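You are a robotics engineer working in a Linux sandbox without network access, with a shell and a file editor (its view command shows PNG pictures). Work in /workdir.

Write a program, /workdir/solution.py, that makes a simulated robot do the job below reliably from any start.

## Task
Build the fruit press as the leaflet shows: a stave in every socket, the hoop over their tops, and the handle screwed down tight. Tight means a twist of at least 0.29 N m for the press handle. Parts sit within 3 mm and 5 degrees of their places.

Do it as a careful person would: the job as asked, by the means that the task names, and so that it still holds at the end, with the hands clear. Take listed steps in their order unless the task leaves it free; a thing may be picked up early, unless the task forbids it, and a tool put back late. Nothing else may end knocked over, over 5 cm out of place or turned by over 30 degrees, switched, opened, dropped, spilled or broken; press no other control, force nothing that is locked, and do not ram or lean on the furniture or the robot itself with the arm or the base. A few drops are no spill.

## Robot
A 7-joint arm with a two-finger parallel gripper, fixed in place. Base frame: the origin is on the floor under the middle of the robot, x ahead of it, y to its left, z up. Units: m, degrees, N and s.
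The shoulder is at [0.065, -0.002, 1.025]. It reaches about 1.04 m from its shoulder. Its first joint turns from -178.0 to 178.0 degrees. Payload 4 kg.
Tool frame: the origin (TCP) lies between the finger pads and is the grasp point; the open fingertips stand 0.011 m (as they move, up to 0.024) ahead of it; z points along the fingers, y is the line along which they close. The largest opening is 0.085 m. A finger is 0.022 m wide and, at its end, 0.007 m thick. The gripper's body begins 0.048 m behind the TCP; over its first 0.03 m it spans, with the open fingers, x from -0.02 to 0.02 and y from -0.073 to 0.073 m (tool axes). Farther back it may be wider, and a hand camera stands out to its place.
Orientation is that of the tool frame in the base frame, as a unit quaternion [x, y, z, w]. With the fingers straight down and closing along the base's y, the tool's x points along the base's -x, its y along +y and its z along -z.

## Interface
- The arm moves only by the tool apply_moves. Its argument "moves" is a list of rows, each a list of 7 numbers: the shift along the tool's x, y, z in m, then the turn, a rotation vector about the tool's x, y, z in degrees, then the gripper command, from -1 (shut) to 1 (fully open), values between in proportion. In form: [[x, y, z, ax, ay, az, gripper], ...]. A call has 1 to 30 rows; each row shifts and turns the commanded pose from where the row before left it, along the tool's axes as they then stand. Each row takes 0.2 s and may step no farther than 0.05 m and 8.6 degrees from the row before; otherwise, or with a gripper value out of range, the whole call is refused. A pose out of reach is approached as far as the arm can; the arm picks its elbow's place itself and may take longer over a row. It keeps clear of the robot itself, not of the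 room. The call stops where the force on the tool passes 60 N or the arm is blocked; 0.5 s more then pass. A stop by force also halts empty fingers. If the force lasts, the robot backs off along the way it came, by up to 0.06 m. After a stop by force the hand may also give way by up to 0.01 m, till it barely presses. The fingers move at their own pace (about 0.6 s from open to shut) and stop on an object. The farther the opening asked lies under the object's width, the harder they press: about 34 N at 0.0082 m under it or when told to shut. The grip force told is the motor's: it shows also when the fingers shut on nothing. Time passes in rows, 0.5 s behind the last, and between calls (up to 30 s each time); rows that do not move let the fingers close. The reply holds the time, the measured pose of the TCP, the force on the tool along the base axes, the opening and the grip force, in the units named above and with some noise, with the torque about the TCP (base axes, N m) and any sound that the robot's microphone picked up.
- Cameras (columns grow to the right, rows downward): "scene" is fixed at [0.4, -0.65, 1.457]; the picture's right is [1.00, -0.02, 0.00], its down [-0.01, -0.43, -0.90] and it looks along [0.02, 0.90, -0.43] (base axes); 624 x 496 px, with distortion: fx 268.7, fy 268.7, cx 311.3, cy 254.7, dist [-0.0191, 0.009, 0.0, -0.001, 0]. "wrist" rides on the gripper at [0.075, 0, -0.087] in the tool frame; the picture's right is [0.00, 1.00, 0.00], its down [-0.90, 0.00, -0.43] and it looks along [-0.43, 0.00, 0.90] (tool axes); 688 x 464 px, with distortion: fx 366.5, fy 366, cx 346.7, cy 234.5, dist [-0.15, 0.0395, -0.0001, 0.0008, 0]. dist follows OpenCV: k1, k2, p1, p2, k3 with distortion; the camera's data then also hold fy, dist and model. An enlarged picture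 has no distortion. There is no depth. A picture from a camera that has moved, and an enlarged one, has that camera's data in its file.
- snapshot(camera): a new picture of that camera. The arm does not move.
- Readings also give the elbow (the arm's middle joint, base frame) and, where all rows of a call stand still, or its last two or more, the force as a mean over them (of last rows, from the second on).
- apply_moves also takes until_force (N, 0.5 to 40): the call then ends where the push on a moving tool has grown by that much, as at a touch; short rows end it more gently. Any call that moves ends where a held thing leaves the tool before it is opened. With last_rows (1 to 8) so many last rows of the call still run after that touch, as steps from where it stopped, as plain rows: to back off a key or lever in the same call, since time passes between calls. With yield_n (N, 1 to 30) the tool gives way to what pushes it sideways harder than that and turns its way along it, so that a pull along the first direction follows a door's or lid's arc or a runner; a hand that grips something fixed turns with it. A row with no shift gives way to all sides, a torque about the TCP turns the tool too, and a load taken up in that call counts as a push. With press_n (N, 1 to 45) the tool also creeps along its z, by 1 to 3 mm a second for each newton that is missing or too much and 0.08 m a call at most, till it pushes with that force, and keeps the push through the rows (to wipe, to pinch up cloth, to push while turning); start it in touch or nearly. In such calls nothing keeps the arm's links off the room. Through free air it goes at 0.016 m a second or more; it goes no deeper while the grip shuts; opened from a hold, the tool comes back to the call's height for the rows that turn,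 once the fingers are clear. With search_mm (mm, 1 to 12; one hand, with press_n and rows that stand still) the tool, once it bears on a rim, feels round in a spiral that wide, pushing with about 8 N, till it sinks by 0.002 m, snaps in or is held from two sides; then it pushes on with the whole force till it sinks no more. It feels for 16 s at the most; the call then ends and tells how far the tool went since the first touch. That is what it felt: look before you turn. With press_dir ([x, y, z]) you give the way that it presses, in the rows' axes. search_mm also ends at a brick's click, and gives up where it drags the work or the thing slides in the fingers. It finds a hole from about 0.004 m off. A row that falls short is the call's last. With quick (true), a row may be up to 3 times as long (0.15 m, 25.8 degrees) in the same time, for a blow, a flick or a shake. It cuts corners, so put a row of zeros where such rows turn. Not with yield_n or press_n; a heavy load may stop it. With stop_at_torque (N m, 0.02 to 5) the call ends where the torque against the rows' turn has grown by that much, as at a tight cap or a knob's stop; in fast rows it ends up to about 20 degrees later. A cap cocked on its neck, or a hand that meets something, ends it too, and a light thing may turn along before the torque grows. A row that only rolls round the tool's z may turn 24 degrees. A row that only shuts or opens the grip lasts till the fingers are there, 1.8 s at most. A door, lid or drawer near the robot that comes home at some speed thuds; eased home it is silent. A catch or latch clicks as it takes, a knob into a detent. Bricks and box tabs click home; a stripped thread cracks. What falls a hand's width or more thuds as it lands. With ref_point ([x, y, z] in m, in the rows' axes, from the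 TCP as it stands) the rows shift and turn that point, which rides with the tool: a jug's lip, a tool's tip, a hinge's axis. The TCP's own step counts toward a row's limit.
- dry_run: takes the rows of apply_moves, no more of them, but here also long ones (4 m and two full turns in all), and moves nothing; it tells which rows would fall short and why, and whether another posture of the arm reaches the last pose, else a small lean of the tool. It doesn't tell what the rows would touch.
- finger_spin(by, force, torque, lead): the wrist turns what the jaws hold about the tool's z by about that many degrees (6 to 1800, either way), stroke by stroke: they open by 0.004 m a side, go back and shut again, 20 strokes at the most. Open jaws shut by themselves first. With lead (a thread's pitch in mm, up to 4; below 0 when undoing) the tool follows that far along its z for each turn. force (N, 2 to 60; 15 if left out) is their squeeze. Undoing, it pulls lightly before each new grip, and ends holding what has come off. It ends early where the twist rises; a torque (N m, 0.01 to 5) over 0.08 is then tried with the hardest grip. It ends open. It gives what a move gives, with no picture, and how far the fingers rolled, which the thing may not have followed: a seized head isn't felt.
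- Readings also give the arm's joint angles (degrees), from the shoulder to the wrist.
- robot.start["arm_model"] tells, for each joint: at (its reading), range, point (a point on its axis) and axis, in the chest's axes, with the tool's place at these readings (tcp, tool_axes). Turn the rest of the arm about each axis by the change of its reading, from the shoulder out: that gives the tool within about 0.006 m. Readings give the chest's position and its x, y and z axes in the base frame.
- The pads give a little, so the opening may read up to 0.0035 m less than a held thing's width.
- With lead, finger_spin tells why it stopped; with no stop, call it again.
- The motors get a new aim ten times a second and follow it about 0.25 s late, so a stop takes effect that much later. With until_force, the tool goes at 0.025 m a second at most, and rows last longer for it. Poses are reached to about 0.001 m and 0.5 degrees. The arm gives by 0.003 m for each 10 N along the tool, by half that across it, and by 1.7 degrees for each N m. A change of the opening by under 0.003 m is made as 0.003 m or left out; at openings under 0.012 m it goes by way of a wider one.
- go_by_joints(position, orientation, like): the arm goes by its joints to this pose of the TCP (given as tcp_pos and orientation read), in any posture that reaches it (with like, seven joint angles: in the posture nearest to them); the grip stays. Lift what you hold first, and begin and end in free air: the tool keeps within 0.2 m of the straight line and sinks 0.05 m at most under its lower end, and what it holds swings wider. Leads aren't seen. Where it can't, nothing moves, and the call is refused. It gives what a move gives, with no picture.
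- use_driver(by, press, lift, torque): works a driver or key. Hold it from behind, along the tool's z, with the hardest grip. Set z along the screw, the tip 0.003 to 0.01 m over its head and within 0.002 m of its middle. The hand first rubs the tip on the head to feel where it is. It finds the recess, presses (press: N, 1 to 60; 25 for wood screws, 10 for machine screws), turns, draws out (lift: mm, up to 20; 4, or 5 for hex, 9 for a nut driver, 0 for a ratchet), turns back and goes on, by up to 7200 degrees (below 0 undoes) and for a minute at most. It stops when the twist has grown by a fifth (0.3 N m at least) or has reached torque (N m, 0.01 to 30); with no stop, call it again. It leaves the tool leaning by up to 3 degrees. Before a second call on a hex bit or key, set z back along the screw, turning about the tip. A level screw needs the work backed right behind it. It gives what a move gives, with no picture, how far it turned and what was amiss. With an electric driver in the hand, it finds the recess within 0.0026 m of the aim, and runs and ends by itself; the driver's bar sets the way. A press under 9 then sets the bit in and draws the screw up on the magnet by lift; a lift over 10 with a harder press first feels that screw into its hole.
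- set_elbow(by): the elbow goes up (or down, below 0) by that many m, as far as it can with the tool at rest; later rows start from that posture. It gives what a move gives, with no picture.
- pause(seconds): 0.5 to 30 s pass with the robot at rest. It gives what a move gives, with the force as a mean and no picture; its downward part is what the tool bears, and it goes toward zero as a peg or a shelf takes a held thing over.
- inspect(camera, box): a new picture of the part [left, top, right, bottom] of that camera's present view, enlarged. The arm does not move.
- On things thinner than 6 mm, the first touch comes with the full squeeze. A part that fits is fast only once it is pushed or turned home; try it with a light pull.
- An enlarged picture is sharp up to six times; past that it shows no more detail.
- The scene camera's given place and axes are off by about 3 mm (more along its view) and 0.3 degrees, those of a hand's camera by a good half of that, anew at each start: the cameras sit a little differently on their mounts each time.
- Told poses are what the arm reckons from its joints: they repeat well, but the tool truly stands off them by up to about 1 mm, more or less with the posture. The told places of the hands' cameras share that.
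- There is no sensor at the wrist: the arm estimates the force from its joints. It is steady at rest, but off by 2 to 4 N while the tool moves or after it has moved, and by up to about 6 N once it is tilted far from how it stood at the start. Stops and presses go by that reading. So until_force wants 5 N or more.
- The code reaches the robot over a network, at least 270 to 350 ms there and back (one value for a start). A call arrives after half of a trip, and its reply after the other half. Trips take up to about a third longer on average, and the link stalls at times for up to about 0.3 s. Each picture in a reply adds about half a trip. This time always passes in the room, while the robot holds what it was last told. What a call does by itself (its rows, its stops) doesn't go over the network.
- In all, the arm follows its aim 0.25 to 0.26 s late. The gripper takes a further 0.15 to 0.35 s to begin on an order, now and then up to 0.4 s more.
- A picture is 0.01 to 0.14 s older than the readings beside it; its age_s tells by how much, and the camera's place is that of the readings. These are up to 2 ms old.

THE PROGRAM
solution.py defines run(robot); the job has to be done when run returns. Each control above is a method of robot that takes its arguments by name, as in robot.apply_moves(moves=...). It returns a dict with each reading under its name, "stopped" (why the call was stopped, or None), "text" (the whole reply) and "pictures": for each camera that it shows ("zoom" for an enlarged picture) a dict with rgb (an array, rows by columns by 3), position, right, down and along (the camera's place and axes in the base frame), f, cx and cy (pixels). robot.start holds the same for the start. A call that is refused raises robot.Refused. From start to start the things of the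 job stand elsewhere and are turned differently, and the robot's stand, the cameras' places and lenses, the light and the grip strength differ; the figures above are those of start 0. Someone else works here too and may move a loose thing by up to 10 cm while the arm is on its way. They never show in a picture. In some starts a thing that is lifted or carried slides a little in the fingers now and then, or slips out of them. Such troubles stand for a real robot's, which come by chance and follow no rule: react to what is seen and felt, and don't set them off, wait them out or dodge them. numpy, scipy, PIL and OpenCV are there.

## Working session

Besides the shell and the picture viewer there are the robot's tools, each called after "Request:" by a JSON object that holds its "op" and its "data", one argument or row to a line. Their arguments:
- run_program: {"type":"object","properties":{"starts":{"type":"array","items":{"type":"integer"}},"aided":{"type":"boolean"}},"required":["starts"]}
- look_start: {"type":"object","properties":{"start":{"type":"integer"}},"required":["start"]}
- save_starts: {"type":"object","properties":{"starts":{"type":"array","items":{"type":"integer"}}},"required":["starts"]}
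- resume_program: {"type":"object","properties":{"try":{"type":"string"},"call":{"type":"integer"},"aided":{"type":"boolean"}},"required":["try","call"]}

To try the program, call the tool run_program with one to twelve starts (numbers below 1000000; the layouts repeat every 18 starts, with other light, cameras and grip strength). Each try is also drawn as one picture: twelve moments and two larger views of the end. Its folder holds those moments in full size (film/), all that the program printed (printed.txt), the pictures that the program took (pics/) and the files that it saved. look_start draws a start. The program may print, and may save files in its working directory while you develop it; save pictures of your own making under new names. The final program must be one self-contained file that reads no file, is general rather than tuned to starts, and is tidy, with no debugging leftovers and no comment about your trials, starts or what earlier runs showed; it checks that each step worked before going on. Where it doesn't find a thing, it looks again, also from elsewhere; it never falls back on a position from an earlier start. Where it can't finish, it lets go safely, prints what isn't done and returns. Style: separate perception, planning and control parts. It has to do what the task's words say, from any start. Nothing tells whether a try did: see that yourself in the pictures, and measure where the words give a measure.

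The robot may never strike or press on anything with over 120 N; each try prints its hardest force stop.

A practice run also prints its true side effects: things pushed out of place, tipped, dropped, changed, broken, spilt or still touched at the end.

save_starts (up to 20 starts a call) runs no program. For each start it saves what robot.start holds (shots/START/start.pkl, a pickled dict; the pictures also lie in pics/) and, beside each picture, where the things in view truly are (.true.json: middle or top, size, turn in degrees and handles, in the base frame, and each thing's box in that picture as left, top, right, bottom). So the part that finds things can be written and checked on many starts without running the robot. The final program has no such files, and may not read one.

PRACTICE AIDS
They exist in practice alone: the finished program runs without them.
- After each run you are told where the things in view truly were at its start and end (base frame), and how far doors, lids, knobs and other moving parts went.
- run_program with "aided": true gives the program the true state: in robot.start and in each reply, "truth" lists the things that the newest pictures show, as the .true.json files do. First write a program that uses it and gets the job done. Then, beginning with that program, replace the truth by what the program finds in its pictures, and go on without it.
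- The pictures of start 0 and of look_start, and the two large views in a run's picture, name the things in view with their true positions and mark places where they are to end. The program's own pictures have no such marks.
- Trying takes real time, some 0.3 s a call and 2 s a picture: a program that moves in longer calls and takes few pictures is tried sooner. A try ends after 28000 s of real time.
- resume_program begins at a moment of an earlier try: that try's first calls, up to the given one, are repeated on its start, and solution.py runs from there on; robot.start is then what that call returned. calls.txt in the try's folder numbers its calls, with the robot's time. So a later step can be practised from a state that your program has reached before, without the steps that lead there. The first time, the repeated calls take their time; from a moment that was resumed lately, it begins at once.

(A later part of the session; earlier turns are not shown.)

```bash
cd /workdir && cat src/3_planning.py
```

```text
# =====================================================================================
# Planning
# =====================================================================================

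class World:
    """What is known of the table: the pan, the leaflet, loose parts and parts that are built in."""

    def __init__(self, pan):
        self.pan = pan
        self.leaflet = None
        self.loose = []
        self.built = []
        self.area = None

    @property
    def table(self):
        return self.pan[2, 3]

    def press_parts(self):
        return [Thing(t.kind, self.pan @ t.frame) for t in self.built]

    def built_pieces(self):
        return [piece for t in self.press_parts() for piece in t.pieces()]

    def press_pieces(self):
        return [apply(self.pan, piece) for piece in PAN_PIECES] + self.built_pieces()

    def stack_height(self):
        return PAN_FLOOR + sum(t.kind.height for t in self.built if t.kind in (PLATE, BLOCK, COLLAR))

    def of_kind(self, kind):
        return [t for t in self.loose if t.kind is kind]

    def on_table(self, point):
        """How far a point lies inside the part of the table where things were seen."""
        return cv2.pointPolygonTest(self.area, (float(point[0]), float(point[1])), True)

    def note_area(self):
        points = [piece for t in self.loose for piece in t.pieces()] + [apply(self.pan, PAN_PIECES[0])]
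        self.area = cv2.convexHull(np.vstack(points)[:, :2].astype(np.float32))

    def plausible(self, thing):
        if apart(thing.frame, self.pan) > 0.75:
            return False
        if self.leaflet is None:
            return True
        x, y, _ = apply(inverse(self.leaflet), thing.middle)
        return x < 0 or (abs(y) > LEAFLET_WIDTH / 2 and x < 0.3)

    def take_in(self, view, hidden, things):
        """Adds what a picture shows, and forgets what it shows to be gone."""
        def gone(old):
            drawn = view.cover(old.pieces()) > 0
            seen = drawn & (hidden == 0)
            if seen.sum() < max(150, 0.5 * drawn.sum()) or view.sample(drawn, view.project(old.middle[None]))[0] < 1:
                return False
            return view.colour_mask(old.kind.colour)[seen].mean() < (0.15 if old.kind is HOOP else 0.4)

        kept = [old for old in self.loose if not gone(old)]
        for new in filter(self.plausible, things):
            twins = [old for old in kept if old.kind is new.kind and np.linalg.norm(old.middle - new.middle) < 0.018]
            if new.kind.count == 1:
                twins = [old for old in kept if old.kind is new.kind]
            better = [old for old in twins
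                      if old.doubt < 0.7 * new.doubt and np.linalg.norm(old.middle - new.middle) < 0.006]
            kept = [old for old in kept if old not in twins] + (better[:1] or [new])
        self.loose = kept


class Kinematics:
    """The arm's joints, and its postures with the elbow straight up."""

    def __init__(self, start):
        model = start["arm_model"]
        points = np.array(model["point"]) + start["chest position"]
        self.shoulder = np.array([points[0, 0], points[0, 1], points[1, 2]])
        self.upper = np.linalg.norm(points[3] - points[1])
        self.fore = np.linalg.norm(points[5] - points[3])
        self.hand = np.linalg.norm(np.array(model["tcp"]) - model["point"][5])
        limits = np.array(model["range"])
        self.low = limits[:, 0] + [10, 10, 10, 10, 15, 6, 12]
        self.high = limits[:, 1] - [10, 10, 10, 6, 15, 6, 12]

    def chain(self, q):
        """The tool's pose and the elbow's place at the joint angles q."""
        axes = turn(Z * q[0]) @ turn(Y * q[1])
        elbow = self.shoulder + axes[:, 2] * self.upper
        axes = axes @ turn(-Z * q[2]) @ turn(Y * q[3])
        wrist = elbow + axes[:, 2] * self.fore
        axes = axes @ turn(-Z * q[4]) @ turn(Y * q[5]) @ turn(Z * (180 - q[6]))
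        return pose(wrist + axes[:, 2] * self.hand, axes), elbow

    def postures(self, tool):
        """The joint angles, within their limits, that bring the tool to a pose."""
        wrist = tool[:3, 3] - self.hand * tool[:3, 2] - self.shoulder
        out = np.hypot(*wrist[:2])
        cosine = (wrist @ wrist - self.upper ** 2 - self.fore ** 2) / (2 * self.upper * self.fore)
        if abs(cosine) > 1 or out < 0.2:
            return []
        bend = np.arccos(cosine)
        pitch = np.arctan2(out, wrist[2]) - np.arctan2(self.fore * np.sin(bend), self.upper + self.fore * cosine)
        arm = [bearing(wrist), np.degrees(pitch), 0.0, np.degrees(bend)]
        m = (turn(Z * arm[0]) @ turn(Y * (arm[1] + arm[3]))).T @ tool[:3, :3] @ turn(Z * 180)
        a, b, c = np.degrees([-np.arctan2(m[1, 2], m[0, 2]), np.arccos(np.clip(m[2, 2], -1, 1)),
                              -np.arctan2(m[2, 1], -m[2, 0])])
        both = np.array([arm + [a, b, c], arm + [wrap(a + 180), -b, wrap(c + 180)]])
        return [q for q in both if b > 12 and (q > self.low).all() and (q < self.high).all()]

    def follow(self, q, tools):
        """The postures along a row of tool poses, from q on without a jump; or None."""
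        track = []
        for tool in tools:
            q = min(self.postures(tool), key=lambda option: abs(option - q).max(), default=None)
            if q is None or (track and abs(q - track[-1]).max() > 50):
                return None
            track.append(q)
        return track

    @staticmethod
    def strain(q):
        """Grows as a posture nears a stretched arm, a straight wrist or a joint's end."""
        over = [35 - q[3], q[3] - 125, 30 - abs(q[5]), abs(q[5]) - 100, (abs(q[4]) - 80) / 2, (abs(q[6]) - 130) / 2]
        return float(np.sum(np.maximum(over, 0) ** 2)) / 400

    @staticmethod
    def effort(a, b):
        return float(np.linalg.norm((a - b) * [1, 1, 0.5, 1, 0.5, 0.5, 0.4])) / 100


@lru_cache(maxsize=None)
def skin(kind):
    """Points about 6 mm apart on a part's surface; with no kind, on the pan's."""
    def tube(inner, outer, low, high):
        rings = [(r, z) for r in spaced(inner, outer) for z in (low, high)]
        rings += [(outer, z) for z in spaced(low, high)[1:-1]]
        return [circle(r, z, max(1, int(r / MM))) for r, z in rings]

    def spaced(low, high):
        return np.linspace(low, high, 2 + int((high - low) / 0.0065))

    if kind is None:
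        return np.vstack(tube(0.09, PAN_RADIUS, 0.03, RIM_TOP) + tube(0.055, RING_RADIUS, RING_TOP, RING_TOP)
                         + tube(0, SPINDLE_RADIUS, PAN_FLOOR, SPINDLE_TOP)
                         + [circle(PAN_RADIUS, 0.012, 90), corners((-0.123, -0.005, 0.02), (-0.11, 0.005, 0.042))])
    if kind in (STAVE, HANDLE):
        low, high = np.vstack(kind.pieces).min(0), np.vstack(kind.pieces).max(0)
        return np.array(list(itertools.product(*map(spaced, low, high))))
    if kind is PLATE:
        return np.vstack(tube(0.02, kind.radius, 0, 0.014) + tube(kind.bore, 0.02, 0.014, kind.height))
    return np.vstack(tube(kind.bore, kind.radius, 0, kind.height))


class Obstacles:
    """Everything that the hand has to keep clear of, as points."""
    AMPLE = 0.04

    def __init__(self, world, but=None):
        self.table, self.leaflet = world.table, world.leaflet
        things = [t for t in world.loose if t is not but] + world.press_parts()
        clouds = [apply(world.pan, skin(None))] + [apply(t.frame, skin(t.kind)) for t in things]
        if world.leaflet is not None:
            half = LEAFLET_WIDTH / 2 + 0.02
            sheet = [(u * LEAFLET_DEPTH - 0.015, y, u * (LEAFLET_HEIGHT + 0.015))
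                     for u in np.linspace(0, 1, 20) for y in np.linspace(-half, half, 28)]
            clouds.append(apply(world.leaflet, sheet))
        self.points = np.vstack(clouds)
        self.tall = self.points[self.points[:, 2] > self.table + 0.12]

    def room(self, tool, solids):
        """The least distance from solids that ride with the tool to any thing."""
        if self.leaflet is not None:
            if apply(inverse(self.leaflet) @ tool, [[0, 0, -0.31], [0.05, 0, -0.1]])[:, 0].max() > LEAFLET_DEPTH:
                return -1.0
        extent = solid_vertices(solids)[0]
        local = (self.points - tool[:3, 3]) @ tool[:3, :3]
        local = local[((local > extent.min(0) - self.AMPLE) & (local < extent.max(0) + self.AMPLE)).all(1)]
        return min([self.AMPLE] + [solid.distance(local).min() for solid in solids if len(local)])

    def headroom(self, tool, solids):
        """The height of the solids over the table."""
        vertices, margins = solid_vertices(solids)
        return (vertices @ tool[2, :3] - margins).min() + tool[2, 3] - self.table

    def forearm_room(self, elbow, wrist):
        along = np.clip((self.tall - elbow) @ (wrist - elbow) / np.sum((wrist - elbow) ** 2), 0, 1)
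        return np.linalg.norm(self.tall - elbow - np.outer(along, wrist - elbow), axis=1).min() - 0.06


@lru_cache(maxsize=64)
def solid_vertices(solids):
    vertices = [solid.vertices() for solid in solids]
    return np.vstack(vertices), np.concatenate([np.full(len(v), s.margin) for v, s in zip(vertices, solids)])


@dataclass
class Approach:
    """A tool pose to work at, the pose from which it is reached in a straight line, and that one's posture."""
    tool: np.ndarray
    entry: np.ndarray
    q: np.ndarray
    cost: float
    opening: float = 0.0


def pinch(point, heading, tilt, width, floor):
    """The tool pose whose pads meet over point, with the fingers' lowest corner at the height floor."""
    axes, inset = attitude(heading, tilt), 0.010
    rise = inset * np.cos(np.radians(tilt)) + PAD_HALF_WIDTH * abs(np.sin(np.radians(tilt)))
    return pose(np.array([point[0], point[1], floor + rise]) - axes[:, 2] * (fingertip(width) - inset), axes)


class Planner:
    """Chooses grasps, places, viewpoints and the ways between them."""
    HEADINGS = np.arange(-180, 180, 15.0)

    def __init__(self, kinematics, world):
        self.kin, self.world = kinematics, world

    # ---- choosing among tool poses

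    def choose(self, options, q, obstacles, load=(), least=0.002):
        """The best of (tool, entry, opening, cost) options that is within reach and clear, or None."""
        ranked = []
        for tool, entry, opening, cost in options:
            line = [shifted(entry, (tool[:3, 3] - entry[:3, 3]) * s) for s in (0, 0.4, 0.75, 1)]
            for start in self.kin.postures(entry):
                track = self.kin.follow(start, line)
                if track:
                    total = cost + self.kin.effort(q, start) + max(map(self.kin.strain, track))
                    ranked.append((Approach(tool, entry, start, total, opening), line))
        best = None
        for option, line in sorted(ranked, key=lambda pair: pair[0].cost):
            if best is not None and option.cost >= best.cost:
                break
            hand = hand_solids(option.opening)
            room = min(obstacles.room(tool, hand) for tool in line)
            if room < least or obstacles.headroom(option.tool, hand[8:]) < 0.003:
                continue
            if load and obstacles.room(option.entry, load) < 0.002:
                continue
            option.cost += (max(0.012 - room, 0) / 0.007) ** 2
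            if best is None or option.cost < best.cost:
                best = option
        return best

    def viewpoint(self, target, distance, q, gap, headings=None):
        """A pose from which the hand camera sees target from about that far, as steeply as may be."""
        options = []
        for heading in self.HEADINGS if headings is None else headings:
            for slant, far in itertools.product((-10, 0, 10, 20, 30, 40, 50), (1.0, 0.85, 0.7)):
                axes = attitude(heading, slant + 17)
                camera = target - attitude(heading, slant)[:, 2] * distance * far
                tool = pose(camera - axes @ CAMERA_PLACE, axes)
                options.append((tool, tool, gap, (slant / 25) ** 2 + 4 * (1 - far)))
        return self.choose(options, q, Obstacles(self.world), least=0.025)

    # ---- grasps

    def grasp(self, thing, tilts, q):
        """How to take a loose part; tilts maps each usable tilt of the hand to its cost."""
        options = [(tool, shifted(tool, Z * (0.035 + self._reach_down(thing, tool))), opening, cost)
                   for tool, opening, cost in self._grasps(thing, tilts)]
        return self.choose(options, q, Obstacles(self.world, but=thing), least=0.0015)

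    @staticmethod
    def _reach_down(thing, tool):
        return np.vstack(thing.pieces())[:, 2].max() - tool[2, 3] + 0.024

    def _grasps(self, thing, tilts):
        kind, middle, table = thing.kind, thing.middle, self.world.table
        if kind is STAVE and lean(thing.frame) < 20:
            for side in (0, 180):
                heading = bearing(thing.frame[:3, 0]) + side
                yield pinch(middle, heading, 0, STAVE_THICK, table + STAVE_LENGTH - 0.026), 0.036, 0.0
        elif kind is STAVE:
            width = STAVE_WIDTH if abs(thing.frame[2, 1]) > 0.7 else STAVE_THICK
            for end, (tilt, cost), back, play in itertools.product(
                    (1, -1), tilts.items(), (0.022, 0.010, 0.034), (0.014, 0.008)):
                along = thing.frame[:3, 2] * end
                yield (pinch(middle - along * back, bearing(along), tilt, width, table + 0.002), width + play,
                       cost + 40 * abs(back - 0.022) + 80 * (0.014 - play))
        elif kind is HOOP:
            for heading, (tilt, cost), side in itertools.product(self.HEADINGS, tilts.items(), (90, -90)):
                wall = middle + direction(heading + side) * (HOOP_OUTER + HOOP_INNER) / 2
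                yield pinch(wall, heading, tilt, kind.grip_width, table + 0.003), kind.grip_width + 0.022, cost
        else:
            floor = table + {PLATE: 0.016, BLOCK: 0.014, COLLAR: 0.002, HANDLE: 0.005}[kind]
            headings = bearing(thing.frame[:3, 0]) + np.array([0, 180]) if kind is HANDLE else self.HEADINGS
            for heading, (tilt, cost), play in itertools.product(headings, tilts.items(), (0.018, 0.010)):
                yield (pinch(middle, heading, tilt, kind.grip_width, floor), kind.grip_width + play,
                       cost + 60 * (0.018 - play))

    def usable_tilts(self, kind, seat, rise, tilts, q):
        """Those of the tilts with which the hand can also bring a round part down to its seat."""
        sample = Thing(kind, pose(Z * self.world.table))
        usable = {}
        for tilt, cost in tilts.items():
            tool, _, _ = next(self._grasps(sample, {tilt: cost}))
            if self.placement(Thing(kind, inverse(tool) @ sample.frame), seat, rise, self.HEADINGS, q):
                usable[tilt] = cost
        return usable

    # ---- places

    def placement(self, held, seat, rise, yaws, q, opening=None):
        """How to lower a held part by rise onto its seat, turned by any of the yaws."""
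        tools = [seat @ pose(rotation=turn(Z * yaw)) @ inverse(held.frame) for yaw in yaws]
        options = [(tool, shifted(tool, Z * rise), opening or held.kind.grip_width + 0.012, 0.0) for tool in tools]
        return self.choose(options, q, Obstacles(self.world), part_solids(held.kind, held.frame))

    def free_spots(self, near, wanted, count=10):
        """Bare places on the table with their costs: near the given points, with the wanted room around."""
        obstacles = Obstacles(self.world)
        low, high = self.world.area[:, 0].min(0), self.world.area[:, 0].max(0)
        spots = []
        for x, y in itertools.product(np.arange(low[0], high[0], 0.03), np.arange(low[1], high[1], 0.03)):
            spot = np.array([x, y, self.world.table])
            inside, out = self.world.on_table(spot), np.linalg.norm((spot - self.kin.shoulder)[:2])
            if inside > 0.02 and 0.33 < out < 0.68:
                room = np.linalg.norm(obstacles.points[:, :2] - spot[:2], axis=1).min()
                way = sum(np.linalg.norm((spot - point)[:2]) for point in near)
                if room > 0.4 * wanted:
                    spots.append((2 * way + 4 * max(1 - room / wanted, 0) + 15 * max(0.08 - inside, 0), spot))
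        chosen = []
        for cost, spot in sorted(spots, key=lambda pair: pair[0]):
            if len(chosen) < count and all(np.linalg.norm(spot - other) > 0.05 for _, other in chosen):
                chosen.append((cost, spot))
        return chosen

    def standing_place(self, held, q):
        """Where and how to stand a held stave on its end, with little wood behind it for the camera."""
        here = self.kin.chain(q)[0][:3, 3]
        wood = np.array([t.middle for t in self.world.loose] + [self.world.pan[:3, 3]] * 4)
        options = []
        for (cost, spot), yaw in itertools.product(self.free_spots([here, self.world.pan[:3, 3]], 0.08), self.HEADINGS):
            tool = pose(spot, turn(Z * yaw)) @ inverse(held.frame)
            behind = (wood - spot) @ turn(Z * bearing(tool[:3, 2]))
            clutter = np.sum((behind[:, 0] > 0) & (abs(behind[:, 1]) < 0.07 + 0.15 * behind[:, 0]))
            options.append((tool, shifted(tool, Z * 0.025), 0.05, cost + 0.15 * clutter))
        return self.choose(options, q, Obstacles(self.world), part_solids(STAVE, held.frame), least=0.006)

    # ---- ways

    def route(self, q, goal, solids, carrying=False, barred=()):
        """Stops (tool pose, posture) that lead by straight joint moves from q to an Approach's entry; or None."""
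        obstacles = Obstacles(self.world)
        stops = [(self.kin.chain(q)[0], q), (goal.entry, goal.q)]
        for share in (0, 1, 0.5):
            like = q + (goal.q - q) * share
            tool = self.kin.chain(like)[0]
            inward = unit((self.kin.shoulder - tool[:3, 3]) * [1, 1, 0])
            shifts = [Z * up + inward * back for up in (0.04, 0.09, 0.15, 0.22) for back in (0, 0.12)]
            shifts += [turn(Z * a) @ inward * 0.09 + Z * 0.018 for a in range(0, 360, 30)]
            for via in (shifted(tool, shift) for shift in shifts):
                stops += [(via, track[0]) for track in [self.kin.follow(like, [via])] if track]
        rooms = [self._room_at(obstacles, posture, solids) for _, posture in stops]
        lengths = np.array([[0.4 + self.kin.effort(qa, qb) + 2 * np.linalg.norm((a - b)[:3, 3])
                             for b, qb in stops] for a, qa in stops])
        for i, (tool, posture) in enumerate(stops[2:], 2):
            if rooms[i] < 0.012 or any(np.allclose(posture, other, atol=1) for other in barred):
                lengths[:, i] = np.inf
            elif carrying:
                lengths[:, i] += 30 * max(0.03 - self.world.on_table(tool[:3, 3]), 0)
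        checked = set()
        for _ in range(400):
            path = shortest_path(lengths)
            if path is None:
                return None
            leg = next((leg for leg in zip(path, path[1:]) if leg not in checked), None)
            if leg is None:
                return [stops[i] for i in path[1:]]
            checked.add(leg)
            if not self._leg_clear(obstacles, *(stops[i][1] for i in leg), *(rooms[i] for i in leg), solids):
                lengths[leg] = np.inf
        return None

    def _room_at(self, obstacles, q, solids):
        tool, elbow = self.kin.chain(q)
        return min(obstacles.room(tool, solids), obstacles.headroom(tool, solids),
                   obstacles.forearm_room(elbow, apply(tool, -Z * self.kin.hand)))

    def _leg_clear(self, obstacles, a, b, room_a, room_b, solids):
        count = 3 + int(self.kin.effort(a, b) * 70)
        shares = np.linspace(0, 1, count + 1)
        places = np.array([self.kin.chain(a + (b - a) * s)[0][:3, 3] for s in shares])
        straight = places[0] + np.outer(shares, places[-1] - places[0])
        if np.linalg.norm(places - straight, axis=1).max() > 0.17 or places[:, 2].min() < straight[:, 2].min() - 0.04:
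            return False
        for i in sorted(range(1, count), key=lambda k: k * 0.618 % 1):
            from_a, to_b = np.linalg.norm(places[i] - places[[0, -1]], axis=1)
            needed = min(0.022, room_a - 0.003 + 0.12 * from_a, room_b - 0.003 + 0.12 * to_b)
            if self._room_at(obstacles, a + (b - a) * shares[i], solids) < needed:
                return False
        return True


def shortest_path(lengths):
    """The shortest way from node 0 to node 1 through a matrix of lengths, or None."""
    best = np.full(len(lengths), np.inf)
    best[0] = 0.0
    before = np.zeros(len(lengths), int)
    for _ in range(6):
        through = best[:, None] + lengths
        better = through.min(0) < best
        before[better], best[better] = through.argmin(0)[better], through.min(0)[better]
    if np.isinf(best[1]):
        return None
    path = [1]
    while path[0] != 0:
        path.insert(0, int(before[path[0]]))
    return path
```

```bash
cd /workdir && cat src/4_control.py src/5_job.py; cat dev/hooks.py dev/x1.py dev/mk.sh dev/lib.py dev/mont.py
```

```text
# =====================================================================================
# Control
# =====================================================================================

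class Setback(Exception):
    """A step did not work; it may be tried again."""


class Slipped(Setback):
    """The held part has left the fingers."""


class Arm:
    """Moves the arm and the gripper, and keeps the newest readings."""
    ROW_TIME, ROW_TURN, ROWS = 0.2, 8.0, 30

    def __init__(self, robot):
        self.robot = robot
        self.reading = robot.start
        self.opening = FULL_OPENING
        self.held_width = None

    @property
    def tool(self):
        return pose(self.reading["tcp_pos"], Rotation.from_quat(self.reading["orientation"]).as_matrix())

    @property
    def q(self):
        return np.array(self.reading["joint angles"], float)

    @property
    def gap(self):
        return float(np.clip(self.reading["finger_gap"], 0, FULL_OPENING))

    @property
    def force(self):
        return np.array(self.reading.get("mean force") or self.reading["force"], float)

    def _note(self, reply):
        """Keeps a reply's readings; tells whether the call was cut short."""
        if "tcp_pos" in reply:
            self.reading = reply
        if self.held_width is not None and self.gap < self.held_width - 0.007:
            self.held_width = None
            raise Slipped("the part slipped out of the fingers")
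        return bool(reply.get("stopped"))

    def _run(self, steps, **options):
        grip = float(np.clip(2 * self.opening / FULL_OPENING - 1, -1, 1))
        rows = [[float(v) for v in step] + [grip] for step in steps]
        return any(self._note(self.robot.apply_moves(moves=rows[i:i + self.ROWS], **options))
                   for i in range(0, len(rows), self.ROWS))

    def _steps(self, start, goal, speed):
        shift, spin = goal[:3, 3] - start[:3, 3], turn_vector(start[:3, :3].T @ goal[:3, :3])
        count = int(np.ceil(max(np.linalg.norm(shift) / (speed * self.ROW_TIME),
                                np.linalg.norm(spin) / self.ROW_TURN, 1)))
        return [np.r_[(start[:3, :3] @ turn(spin * i / count)).T @ shift, spin] / count for i in range(count)]

    def line(self, *goals, speed=0.12, **options):
        """Goes in straight lines through the goals; speed is one for all or one for each. True if stopped."""
        speeds = np.broadcast_to(speed, len(goals))
        legs = zip((self.tool,) + goals, goals, speeds)
        return self._run([step for leg in legs for step in self._steps(*leg)], **options)

    def settle(self, goal, within=0.0003, speed=0.08):
        """Goes to a pose in free air and takes out what the arm falls short by."""
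        for _ in range(3):
            error = inverse(self.tool) @ goal
            if np.linalg.norm(error[:3, 3]) < within and np.linalg.norm(turn_vector(error[:3, :3])) < within * 700:
                return
            if self.line(goal, speed=speed):
                raise Setback("the hand met something")

    def rise(self, by, speed=0.12):
        return self.line(shifted(self.tool, Z * by), speed=speed)

    def hold_still(self, rows, **options):
        return self._run([np.zeros(6)] * rows, **options)

    def roll(self, angle, step, advance=0.0, **options):
        """Turns about the tool's z in steps, advancing along it. True if stopped."""
        count = int(np.ceil(abs(angle) / step))
        return self._run([np.array([0, 0, advance, 0, 0, angle]) / count] * count, **options)

    def by_joints(self, tool, q):
        return self._note(self.robot.go_by_joints(
            position=tool[:3, 3].tolist(), orientation=Rotation.from_matrix(tool[:3, :3]).as_quat().tolist(),
            like=[float(v) for v in q]))

    def open(self, opening):
        self.held_width = None
        self.opening = min(opening, FULL_OPENING)
        for _ in range(3):
            self.hold_still(1)
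            if abs(self.gap - self.opening) < 0.003:
                return

    def grip(self, width):
        """Shuts the fingers; tells whether they stopped on something of that width."""
        self.opening = 0.0
        self.hold_still(1)
        if self.gap > width + 0.002:
            self.hold_still(2)
        if not width - 0.005 < self.gap < width + 0.003:
            return False
        self.held_width = width
        return True


class Eyes:
    """Takes pictures and turns them into Views with the colour cast and the mounting error taken out."""

    def __init__(self, robot, arm):
        self.robot, self.arm = robot, arm
        self.white = white_balance(robot.start["pictures"]["wrist"])
        self.mount = np.zeros(6)

    def _view(self, picture):
        return View(picture, self.white, self.mount, self.arm.tool, self.arm.gap)

    def wide(self):
        return self._view(self.robot.snapshot(camera="wrist")["pictures"]["wrist"])

    def enlarged(self, wide, points):
        """An enlarged picture of the place of the points in a wide picture from the same pose."""
        return self._view(self.robot.inspect(camera="wrist", box=wide.box_around(points))["pictures"]["zoom"])

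    def scene(self):
        picture = self.robot.snapshot(camera="scene")["pictures"]["scene"]
        return View(picture, white_balance(picture))


# =====================================================================================
# The job
# =====================================================================================

class Job:
    """Carries the steps out and checks each of them."""

    def __init__(self, robot):
        self.robot = robot
        self.arm = Arm(robot)
        self.eyes = Eyes(robot, self.arm)
        self.kin = Kinematics(robot.start)
        self.world = self.planner = self.held = None

    # ---- getting about and looking

    def travel(self, goal):
        """Takes the hand through free air to an Approach's entry."""
        if goal is None:
            raise Setback("no pose within reach is clear")
        barred = []
        for _ in range(4):
            solids = hand_solids(self.arm.gap) + (part_solids(self.held.kind, self.held.frame) if self.held else ())
            stops = self.planner.route(self.arm.q, goal, solids, self.held is not None, barred)
            if stops is None:
                break
            try:
                for tool, q in stops:
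                    if self.arm.by_joints(tool, q):
                        raise Setback("the arm was stopped on its way")
                return
            except self.robot.Refused as e:
                log("refused", e)  #DEV
                barred.append(q)
        raise Setback("no clear way was found")

    def in_hand(self):
        return Thing(self.held.kind, self.arm.tool @ self.held.frame)

    def look(self):
        """Takes a wide picture and brings the list of loose parts up to date. Gives it and the parts in it."""
        view = self.eyes.wide()
        hidden = view.hidden(self.world.press_pieces() + (self.in_hand().pieces() if self.held else []))
        things = find_things(view, self.world.table, hidden)
        self.world.take_in(view, hidden, things)
        show("look", view, things, hidden)  #DEV
        return view, things

    def look_at(self, point, distance):
        self.travel(self.planner.viewpoint(point, distance, self.arm.q, self.arm.gap))
        return self.look()

    def study_pan(self):
        """Finds the pan, and measures it and the hand camera's mounting from several sides."""
        middle = spot_pan(self.eyes.scene())
        if middle is None:
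            middle = spot_pan(self.eyes.wide())
        if middle is None:
            raise Setback("the pan was not found")
        self.world = World(pose(middle - Z * (RIM_TOP - 0.03)))
        self.planner = Planner(self.kin, self.world)
        away = bearing(middle - self.kin.shoulder)
        side = 1 if self.arm.q[6] > 0 else -1
        wides, closes = [], []
        for heading, distance in ((125, 0.42), (90, 0.33), (0, 0.38), (-90, 0.33)):
            rim = apply(self.world.pan, Z * RIM_TOP)
            self.travel(self.planner.viewpoint(rim, distance, self.arm.q, self.arm.gap, [away + side * heading]))
            self.arm.hold_still(1)
            wide = self.eyes.wide()
            if not wides:
                around = np.vstack([circle(r, 0, 200) for r in np.arange(0.12, 0.3, 0.02)])
                around = apply(self.world.pan, around[around @ direction(away) < 0.05])
                self.eyes.white = white_balance(wide.picture, wide.project(around))
            pan = find_pan(wide)
            if pan is None:
                raise Setback("the pan was not recognised")
            self.world.pan = pan
            wides.append(wide)
            closes.append(self.eyes.enlarged(wide, apply(pan, circle(PAN_RADIUS, RIM_TOP))))
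        self.eyes.mount, pan = calibrate(closes, self.world.pan)
        for view in wides + closes:
            view.remount(self.eyes.mount)
        self.world.pan = face_spout(wides, pan)
        self.world.leaflet = find_leaflet(wides, pan)
        log("mount", self.eyes.mount, "pan", P(self.world.pan), "leaflet", None if self.world.leaflet is None else P(self.world.leaflet), "white", self.eyes.white)  #DEV
        for view in closes:  #DEV
            log("  view", P(fit_pan(view, self.world.pan, spread=(5, 5, 5, 2))[0]))  #DEV

    def survey(self):
        """Looks over the table on both sides of the pan."""
        pan = self.world.pan[:3, 3]
        back = direction(bearing(pan)) if self.world.leaflet is None else self.world.leaflet[:3, 0]
        for left, behind in ((0.38, 0.03), (0.38, -0.16), (0.0, -0.2), (-0.36, -0.16), (-0.36, 0.06)):
            self.look_at(pan + np.cross(Z, back) * left + back * behind, 0.48)
        self.world.note_area()
        log("loose", [(t.kind.name, t.middle[:2].round(3).tolist()) for t in self.world.loose])  #DEV

    def check_pan(self, view, reach=0.003):
        """Measures the pan again where a picture shows enough of it."""
        in_front = self.world.press_pieces()[1:] + (self.in_hand().pieces() if self.held else [])
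        pan, share, count = fit_pan(view, self.world.pan, reach, in_front, spread=(5, 5, 0.001, 2))
        log("  pan", (pan - self.world.pan)[:3, 3] * 1000, round(share, 2), count)  #DEV
        if share < 0.6 or count < 50:
            return False
        self.world.pan = pan
        return True

    def check_hold(self, view, reach=0.006):
        """Measures how the held part sits in the fingers."""
        kind, tool = self.held.kind, self.arm.tool
        pads = Z * (fingertip(self.arm.gap) - 0.01)

        def pose_of(x):
            return tool @ shifted(turned_about(pads, x[3:]) @ self.held.frame, x[:3] * MM)

        frame, share = fit_outline(view, kind, pose_of, np.zeros(6), (3, 0.5, 3, 0.5, 5, 0.5), reach, view.hidden())
        d = inverse(tool) @ frame @ inverse(self.held.frame)  #DEV
        log("  hold", (apply(d, pads) - pads) * 1000, turn_vector(d[:3, :3]), round(share, 2))  #DEV
        show("hold", view, [Thing(kind, frame)], view.hidden(), self.world.pan)  #DEV
        if share > 0.6:
            self.held = Thing(kind, inverse(tool) @ frame)
        return share > 0.6

    # ---- taking and letting go

    def take(self, kind, tilts, only=None):
        """Picks up a loose part of a kind."""
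        for _ in range(4):
            things = [only] if only else self.world.of_kind(kind)
            plans = [(self.planner.grasp(t, tilts, self.arm.q), t) for t in things]
            plans = [(plan.cost + 6 * apart(t.frame, self.world.pan), plan, t) for plan, t in plans if plan]
            if not plans:
                raise Setback(f"no {kind.name} can be taken")
            _, plan, thing = min(plans, key=lambda entry: entry[0])
            log("take", kind.name, P(thing.frame), "tilt", round(180 - lean(plan.tool)), "q", plan.q.round(), "cost", round(plan.cost, 1))  #DEV
            if abs(self.arm.opening - plan.opening) > 0.002:
                self.arm.open(plan.opening)
            self.travel(plan)
            view, _ = self.look()
            seen, share = sighting(view, kind, thing.frame, view.hidden(), 0.006)
            log("  seen", (seen.middle - thing.middle) * 1000, turn_vector(seen.frame[:3, :3] @ thing.frame[:3, :3].T)[2].round(1), round(share, 2))  #DEV
            show("seen", view, [seen], view.hidden())  #DEV
            if share < 0.55:
                continue
            tool = seen.frame @ inverse(thing.frame) @ plan.tool
            above = shifted(tool, plan.entry[:3, 3] - plan.tool[:3, 3])
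            self.arm.settle(shifted(above, -Z * 0.025), within=0.0008)
            width = STAVE_THICK if kind is STAVE and abs(tool[:3, 1] @ seen.frame[:3, 1]) > 0.7 else kind.grip_width
            if not self.arm.line(tool, speed=0.025, until_force=10) and self.arm.grip(width):
                frame = inverse(self.arm.tool) @ seen.frame
                if kind is not HOOP:
                    frame = shifted(frame, -Y * apply(frame, kind.middle)[1])
                self.held = Thing(kind, frame)
                self.world.loose = [t for t in self.world.loose
                                    if t.kind is not kind or np.linalg.norm(t.middle - seen.middle) > 0.015]
                self.arm.rise(0.04)
                return
            self.arm.open(plan.opening)
            self.arm.line(above)
        raise Setback(f"the {kind.name} could not be taken")

    def release(self, opening):
        self.arm.open(opening)
        self.held = None

    def tool_for(self, frame):
        """The tool pose that brings the held part to a pose."""
        return frame @ inverse(self.held.frame)

    def over_axis(self, height):
        """The pose of the held round part, upright on the spindle's line and turned as it is now."""
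        now = self.in_hand().frame
        return pose(apply(self.world.pan, Z * height), turn(Z * bearing(now[:3, 0])))

    # ---- the steps

    def thread_on(self, kind):
        """Lowers a plate, block or collar down the spindle onto what is there."""
        height = self.world.stack_height()
        rise = SPINDLE_TOP + 0.02 - height
        tilts = {tilt: tilt / 40 for tilt in (0, 15, 30, 40, 50, 56, 62)}
        self.take(kind, self.planner.usable_tilts(kind, shifted(self.world.pan, Z * height), rise, tilts, self.arm.q))
        plan = self.planner.placement(self.held, shifted(self.world.pan, Z * height), rise, Planner.HEADINGS, self.arm.q)
        self.travel(plan)
        view = self.eyes.wide()
        self.check_pan(view)
        self.check_hold(view)
        self.arm.settle(self.tool_for(self.over_axis(SPINDLE_TOP + 0.004)))
        show("axis", self.eyes.wide())  #DEV
        self.arm.line(*[self.tool_for(self.over_axis(h)) for h in (SPINDLE_TOP - 0.006, height + 0.004, height - 0.002)],
                      speed=(0.01, 0.025, 0.008), until_force=8)
        log("  down", P(inverse(self.world.pan) @ self.in_hand().frame), "want", height, self.arm.force)  #DEV
        if self.in_hand().frame[2, 3] - self.world.table > height + 0.004:
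            raise Setback(f"the {kind.name} did not go down the spindle")
        self.release(plan.opening)
        self.world.built.append(Thing(kind, pose(Z * height)))
        self.arm.line(self.arm.tool @ pose(-Z * 0.07))
        show("after", self.eyes.wide(), self.world.press_parts()[-1:], None, self.world.pan)  #DEV

    def stand_stave(self):
        """Takes a lying stave and stands it on its end on the table."""
        self.take(STAVE, {35: 0.0, 30: 0.1, 40: 0.1, 25: 0.4, 45: 0.3, 52: 0.8})
        if self.held.frame[0, 2] > 0:
            self.held = Thing(STAVE, self.held.frame @ turned_about(STAVE.middle, X * 180))
        plan = self.planner.standing_place(self.held, self.arm.q)
        self.travel(plan)
        spot = plan.tool @ self.held.frame
        log("stand", P(spot), "q", plan.q.round(), "cost", round(plan.cost, 1))  #DEV
        self.check_hold(self.eyes.wide())
        self.arm.settle(self.tool_for(shifted(spot, Z * 0.006)), within=0.0005)
        self.arm.line(self.tool_for(shifted(spot, -Z * 0.001)), speed=0.008, until_force=6)
        log("  down", P(self.in_hand().frame), self.arm.force)  #DEV
        standing = Thing(STAVE, spot)
        self.release(plan.opening)
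        self.arm.line(shifted(self.arm.tool @ pose(-Z * 0.04), Z * 0.04))
        self.world.loose.append(standing)
        return standing

    def set_stave(self, index):
        """Puts a stave into a socket."""
        self.take(STAVE, {0: 0.0}, only=self.stand_stave())
        seat = self.world.pan @ socket_pose(index)
        depth = RING_TOP - PAN_FLOOR
        plan = self.planner.placement(self.held, seat, depth + 0.012, (0, 180), self.arm.q, STAVE_THICK + 0.01)
        self.travel(plan)
        local = inverse(self.world.pan) @ plan.tool @ self.held.frame
        log("socket", index, "q", plan.q.round())  #DEV
        view = self.eyes.wide()
        self.check_pan(view)
        self.check_hold(self.eyes.enlarged(view, np.vstack(self.in_hand().pieces())), 0.003)
        seat = self.world.pan @ local
        self.arm.settle(self.tool_for(shifted(seat, Z * (depth + 0.003))))
        show("foot", self.eyes.enlarged(view, apply(seat, circle(0.03, depth))), [self.in_hand()], None, self.world.pan)  #DEV
        self.arm.line(self.tool_for(shifted(seat, -Z * 0.006)), speed=0.01, until_force=10)
        log("  down", P(inverse(seat) @ self.in_hand().frame), self.arm.force)  #DEV
        if (self.in_hand().frame - seat)[2, 3] > 0.008:
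            raise Setback("the stave did not go into its socket")
        self.release(plan.opening)
        self.world.built.append(Thing(STAVE, socket_pose(index)))
        self.arm.rise(0.04)
        show("after", self.eyes.wide(), self.world.press_parts()[-1:], None, self.world.pan)  #DEV

    def socket_order(self):
        """The leaflet's two halves, the one away from the spout first, each from its far end on."""
        order = []
        for half in ([9, 10, 11, 0, 1, 2], [3, 4, 5, 6, 7, 8]):
            source = np.mean([t.middle for t in self.world.of_kind(STAVE)] , 0) + self.kin.shoulder
            ends = [np.linalg.norm(apply(self.world.pan, socket_pose(i)[:3, 3]) - source / 2) for i in half]
            order += half if ends[0] > ends[-1] else half[::-1]
        return order


import pickle, time, os
np.set_printoptions(precision=2, suppress=True, linewidth=200)
_S = dict(n=0, t=0.0, t0=time.time(), f=None)
def log(*a):
    if _S['f'] is None: _S['f'] = open('log.txt', 'a')
    print(f"[{_S['n']} {_S['t']:.0f}s]", *a, file=_S['f'], flush=True)
def P(f):
    return f"{(f[:3,3]*1000).round(1)} yaw {bearing(f[:3,0]):.1f} lean {lean(f):.1f}"
def show(name, view, things=(), hidden=None, pan=None):
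    im = view.picture['rgb'][..., ::-1].copy()
    if hidden is not None: cv2.drawContours(im, cv2.findContours(hidden.astype(np.uint8), cv2.RETR_LIST, cv2.CHAIN_APPROX_NONE)[0], -1, (255, 0, 0), 1)
    pts = [(apply(t.frame, outline(view, t.kind, t.frame)[0]), (0, 255, 0)) for t in things]
    if pan is not None: pts.append((apply(pan, pan_edges()[0]), (255, 255, 0)))
    for Q, c in pts:
        for u in view.project(Q): cv2.circle(im, tuple(int(v) for v in np.round(u)), 0, c, -1)
    os.makedirs('d', exist_ok=True)
    cv2.imwrite(f"{_S['n']:04d}_{name}.jpg", im, [1, 92])
def _state(job):
    w = job.world
    if w is None: return None
    T = lambda L: [(t.kind.name, t.frame, t.doubt) for t in L]
    return dict(pan=w.pan, leaflet=w.leaflet, area=w.area, loose=T(w.loose), built=T(w.built), held=T([job.held] if job.held else []),
                mount=job.eyes.mount, white=job.eyes.white, opening=job.arm.opening, held_width=job.arm.held_width, tool=job.arm.tool, gap=job.arm.gap, q=job.arm.q,
                reading={k: v for k, v in job.arm.reading.items() if k != 'pictures'})
def _restore(job, s):
    K = {k.name: k for k in KINDS}; T = lambda L: [Thing(K[n], f, d) for n, f, d in L]
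    w = job.world = World(s['pan']); w.leaflet, w.area, w.loose, w.built = s['leaflet'], s['area'], T(s['loose']), T(s['built'])
    job.planner = Planner(job.kin, w); job.held = (T(s['held']) + [None])[0]
    job.eyes.mount, job.eyes.white, job.arm.opening, job.arm.held_width = s['mount'], s['white'], s['opening'], s['held_width']
    job.arm.reading = s['reading']
def mark(job, name):
    log('MARK', name); pickle.dump(_state(job), open(f'state_{name}.pkl', 'wb'))
class Spy:
    def __init__(s, robot): s._r = robot; s.start = robot.start; s.Refused = robot.Refused; s.job = None; s.f = open('trace.txt', 'w'); s.truth = None
    def __getattr__(s, name):
        def call(**kw):
            r = getattr(s._r, name)(**kw); _S['n'] += 1; _S['t'] = r.get('time_s', _S['t'])
            k = {a: (b if a != 'moves' else (len(b), (np.sum(b, 0)[:6] * [1e3, 1e3, 1e3, 1, 1, 1]).round(1).tolist(), round(b[-1][6], 2))) for a, b in kw.items() if a not in ('position', 'orientation', 'like')}
            print(_S['n'], _S['t'], name, k, '->', *[r.get(x) for x in ('tcp_pos', 'force', 'moment', 'finger_gap', 'grasp_force', 'joint angles') if x in r], file=s.f, flush=True)
            known = ('time_s', 'tcp_pos', 'orientation', 'force', 'mean force', 'moment', 'finger_gap', 'grasp_force', 'joint angles', 'elbow', 'joints allow', 'chest', 'pictures')
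            extra = [l for l in r['text'].split('\n') if not l.startswith(known)]
            if extra and name not in ('snapshot', 'inspect'): log('   !', name, ' | '.join(extra).replace("the force on the tool changed by as much as was asked; the commanded pose now lies on the row's line, as far along as the tool got", 'touch')[:300])
            if r.get('pictures'): s.truth = r.get('truth')
            for pic in r.get('pictures', {}).values():
                d = {a: b for a, b in pic.items() if a != 'rgb'}; d['png'] = cv2.imencode('.png', pic['rgb'])[1]; d['state'] = _state(s.job); d['truth'] = r.get('truth')
                pickle.dump(d, open(f"{_S['n']:04d}.pkl", 'wb'))
            return r
        return call
def begin(robot, state=None, layout=None):
    spy = Spy(robot)
    if state: spy.start = pickle.load(open(f'/workdir/shots/{layout}/start.pkl', 'rb'))
    job = spy.job = Job(spy)
    if state: _restore(job, pickle.load(open(state, 'rb')))
    return job
def run(robot):
    job=begin(robot)
    try:
        job.study_pan(); job.survey(); mark(job,'survey')
        job.thread_on(PLATE); mark(job,'plate')
        for i in range(3): job.thread_on(BLOCK); mark(job,f'block{i}')
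        for i in job.socket_order()[:2]: job.set_stave(i); mark(job,f'stave{i}')
    except Setback as e: log('SETBACK',e)
    print('real',time.time()-_S['t0'])
#!/bin/bash
cd /workdir; cat src/[0-9]_*.py dev/hooks.py dev/$1.py > solution.py; python3 -c "import solution"
import glob,pickle,json,sys,time
for _f in sorted(glob.glob('/workdir/src/[0-9]_*.py')): exec(compile(open(_f).read(),_f,'exec'))
np.set_printoptions(precision=2,suppress=True,linewidth=170)
def ld(f):
    d=pickle.load(open(f,'rb'))
    if 'png' in d: d['rgb']=cv2.imdecode(d['png'],1)
    return d
def draw(view,things=(),hidden=None,pan=None,im=None):
    im=view.picture['rgb'][...,::-1].copy() if im is None else im
    if hidden is not None: cv2.drawContours(im,cv2.findContours(hidden.astype(np.uint8),cv2.RETR_LIST,cv2.CHAIN_APPROX_NONE)[0],-1,(255,0,0),1)
    pts=[apply(t.frame,outline(view,t.kind,t.frame)[0]) for t in things]
    if pan is not None: pts.append(apply(pan,pan_edges()[0]))
    for P in pts:
        for u in view.project(P): cv2.circle(im,tuple(int(v) for v in np.round(u)),0,(0,255,0),-1)
    for t in things: cv2.putText(im,t.kind.name[:2],tuple(int(v) for v in view.project(t.middle)),0,0.4,(255,255,0),1)
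    return im
def sheet(ims,cols,name='m',s=1.0):
    H=max(i.shape[0] for i in ims); W=max(i.shape[1] for i in ims)
    ims=[np.pad(i,((0,H-i.shape[0]),(0,W-i.shape[1]),(0,0))) for i in ims]
    ims+= [0*ims[0]]*(-len(ims)%cols)
    im=np.vstack([np.hstack(ims[i:i+cols]) for i in range(0,len(ims),cols)])
    cv2.imwrite(f'/workdir/pics/{name}.png',cv2.resize(im,None,fx=s,fy=s,interpolation=cv2.INTER_AREA))
def truth(s):
    th={}
    for c in ['scene','wrist']:
        for t in json.load(open(f'/workdir/shots/{s}/pics/000_{c}.true.json'))['things']: th[(t['name'],tuple(t['centre']))]=t
    return list(th.values())
import sys,cv2,numpy as np
out=sys.argv[1]; cols=int(sys.argv[2]); H=int(sys.argv[3])
ims=[]
for f in sys.argv[4:]:
    im=cv2.imread(f); s=H/im.shape[0]; im=cv2.resize(im,(int(im.shape[1]*s),H),interpolation=cv2.INTER_AREA if s<1 else cv2.INTER_CUBIC)
    cv2.putText(im,'/'.join(f.split('/')[-2:])[-34:-4],(3,14),0,0.45,(0,255,255),1); ims.append(im)
rows=[np.hstack(ims[i:i+cols]) for i in range(0,len(ims),cols)]
W=max(r.shape[1] for r in rows)
cv2.imwrite('/workdir/pics/'+out+'.png',np.vstack([np.pad(r,((0,0),(0,W-r.shape[1]),(0,0))) for r in rows]))
```

```bash
cd /workdir && ls runs runs/006_start4 | head -120; cat runs/006_start4/log.txt | cut -c1-260; nproc; free -g
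```

```text
runs:
002_start1
003_start4
004_start4
005_start4
006_start4

runs/006_start4:
0001.pkl
0004.pkl
0005.pkl
0008.pkl
0009.pkl
0012.pkl
0013.pkl
0016.pkl
0017.pkl
0019.pkl
0019_look.jpg
0021.pkl
0021_look.jpg
0023.pkl
0023_look.jpg
0025.pkl
0025_look.jpg
0027.pkl
0027_look.jpg
0030.pkl
0030_look.jpg
0030_seen.jpg
0037.pkl
0037_hold.jpg
0041.pkl
0041_axis.jpg
0046.pkl
0046_after.jpg
0051.pkl
0051_look.jpg
0051_seen.jpg
0059.pkl
0059_hold.jpg
0063.pkl
0063_axis.jpg
0068.pkl
0068_after.jpg
0072.pkl
0072_look.jpg
0072_seen.jpg
0079.pkl
0079_hold.jpg
0083.pkl
0083_axis.jpg
calls.txt
d
film
film.png
log.txt
pics
printed.txt
solution.py
state_block0.pkl
state_plate.pkl
state_survey.pkl
trace.txt
[17 25s] mount [ 0.36  0.76  0.48 -0.06  0.02  0.  ] pan [625.3  25.1 739.6] yaw -0.2 lean 0.0 leaflet [770.   15.8 739.6] yaw -3.7 lean 0.0 white [1.01 1.   0.99]
[17 25s]   view [625.2  25.2 739.6] yaw -0.2 lean 0.0
[17 25s]   view [625.3  25.1 739.7] yaw -0.2 lean 0.0
[17 25s]   view [625.2  25.1 739.3] yaw -0.2 lean 0.0
[17 25s]   view [625.3  25.1 739.6] yaw -0.2 lean 0.0
[27 46s] loose [('stave', [0.727, 0.459]), ('stave', [0.449, 0.399]), ('stave', [0.457, 0.339]), ('stave', [0.533, 0.508]), ('stave', [0.616, 0.348]), ('stave', [0.627, 0.295]), ('stave', [0.633, 0.4]), ('stave', [0.662, 0.239]), ('stave', [0.471, 0.283]), ('s
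[27 46s] MARK survey
[27 46s] take plate [ 636.1 -192.1  739.6] yaw 119.9 lean 0.0 tilt 50 q [   2.   76.    0.   36.   41.   98. -127.] cost 2.0
[30 54s]   seen [-0.27 -0.02  0.  ] 0.0 0.98
[37 65s]   pan [0. 0. 0.] 0.0 0
[37 65s]   hold [-0.37  0.07  0.25] [-0.07  0.38 -0.1 ] 1.0
[43 79s]   down [ 1.4 -1.1 39.7] yaw 149.9 lean 0.1 want 0.04 [ 0.5 -1.8 -0.7]
[46 82s] MARK plate
[46 82s] take block [ 462.2 -168.8  739.6] yaw 176.7 lean 0.0 tilt 50 q [  -4.   61.    0.   67.   26.   96. -154.] cost 2.0
[51 91s]   seen [0.61 0.77 0.  ] -0.0 1.0
[59 104s]   pan [0. 0. 0.] 0.0 0
[59 104s]   hold [-0.55  0.22 -0.77] [-0.01  0.33 -0.01] 0.87
[65 116s]   down [ 1.  -1.2 70.1] yaw -120.2 lean 0.2 want 0.07 [-0.3 -2.3  1.3]
[68 119s] MARK block0
[68 119s] take block [ 624.6 -352.4  739.6] yaw 73.5 lean 0.0 tilt 30 q [ -18.   58.    0.   59.   33.   65. -102.] cost 1.3
[72 127s]   seen [-0.14  0.71  0.  ] 0.0 1.0
[79 138s]   pan [ 0.19 -0.37 -0.  ] 0.99 146
[79 138s]   hold [ 2.44 -0.01 -4.31] [ 0.02 13.01  0.02] 0.93
[84 144s]    ! apply_moves stopped in row 5: touch
[84 144s]   down [ -0.6   3.  210.4] yaw 90.4 lean 0.2 want 0.10600000000000001 [ 0.7 -1.1 -2.2]
[84 144s] SETBACK the block did not go down the spindle
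2
               total        used        free      shared  buff/cache   available
Mem:               3           0           3           0           0           3
Swap:              0           0           0
```

View /workdir/start0/pics/000_scene.png

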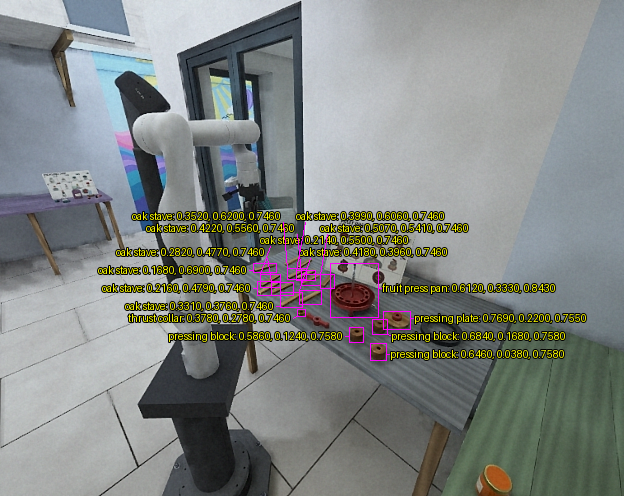

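```bash
cd /workdir/runs/006_start4 && python3 ../../dev/mont.py m 2 464 0037_hold.jpg 0059_hold.jpg 0079_hold.jpg 0083_axis.jpg
```

```text
(no output)
```

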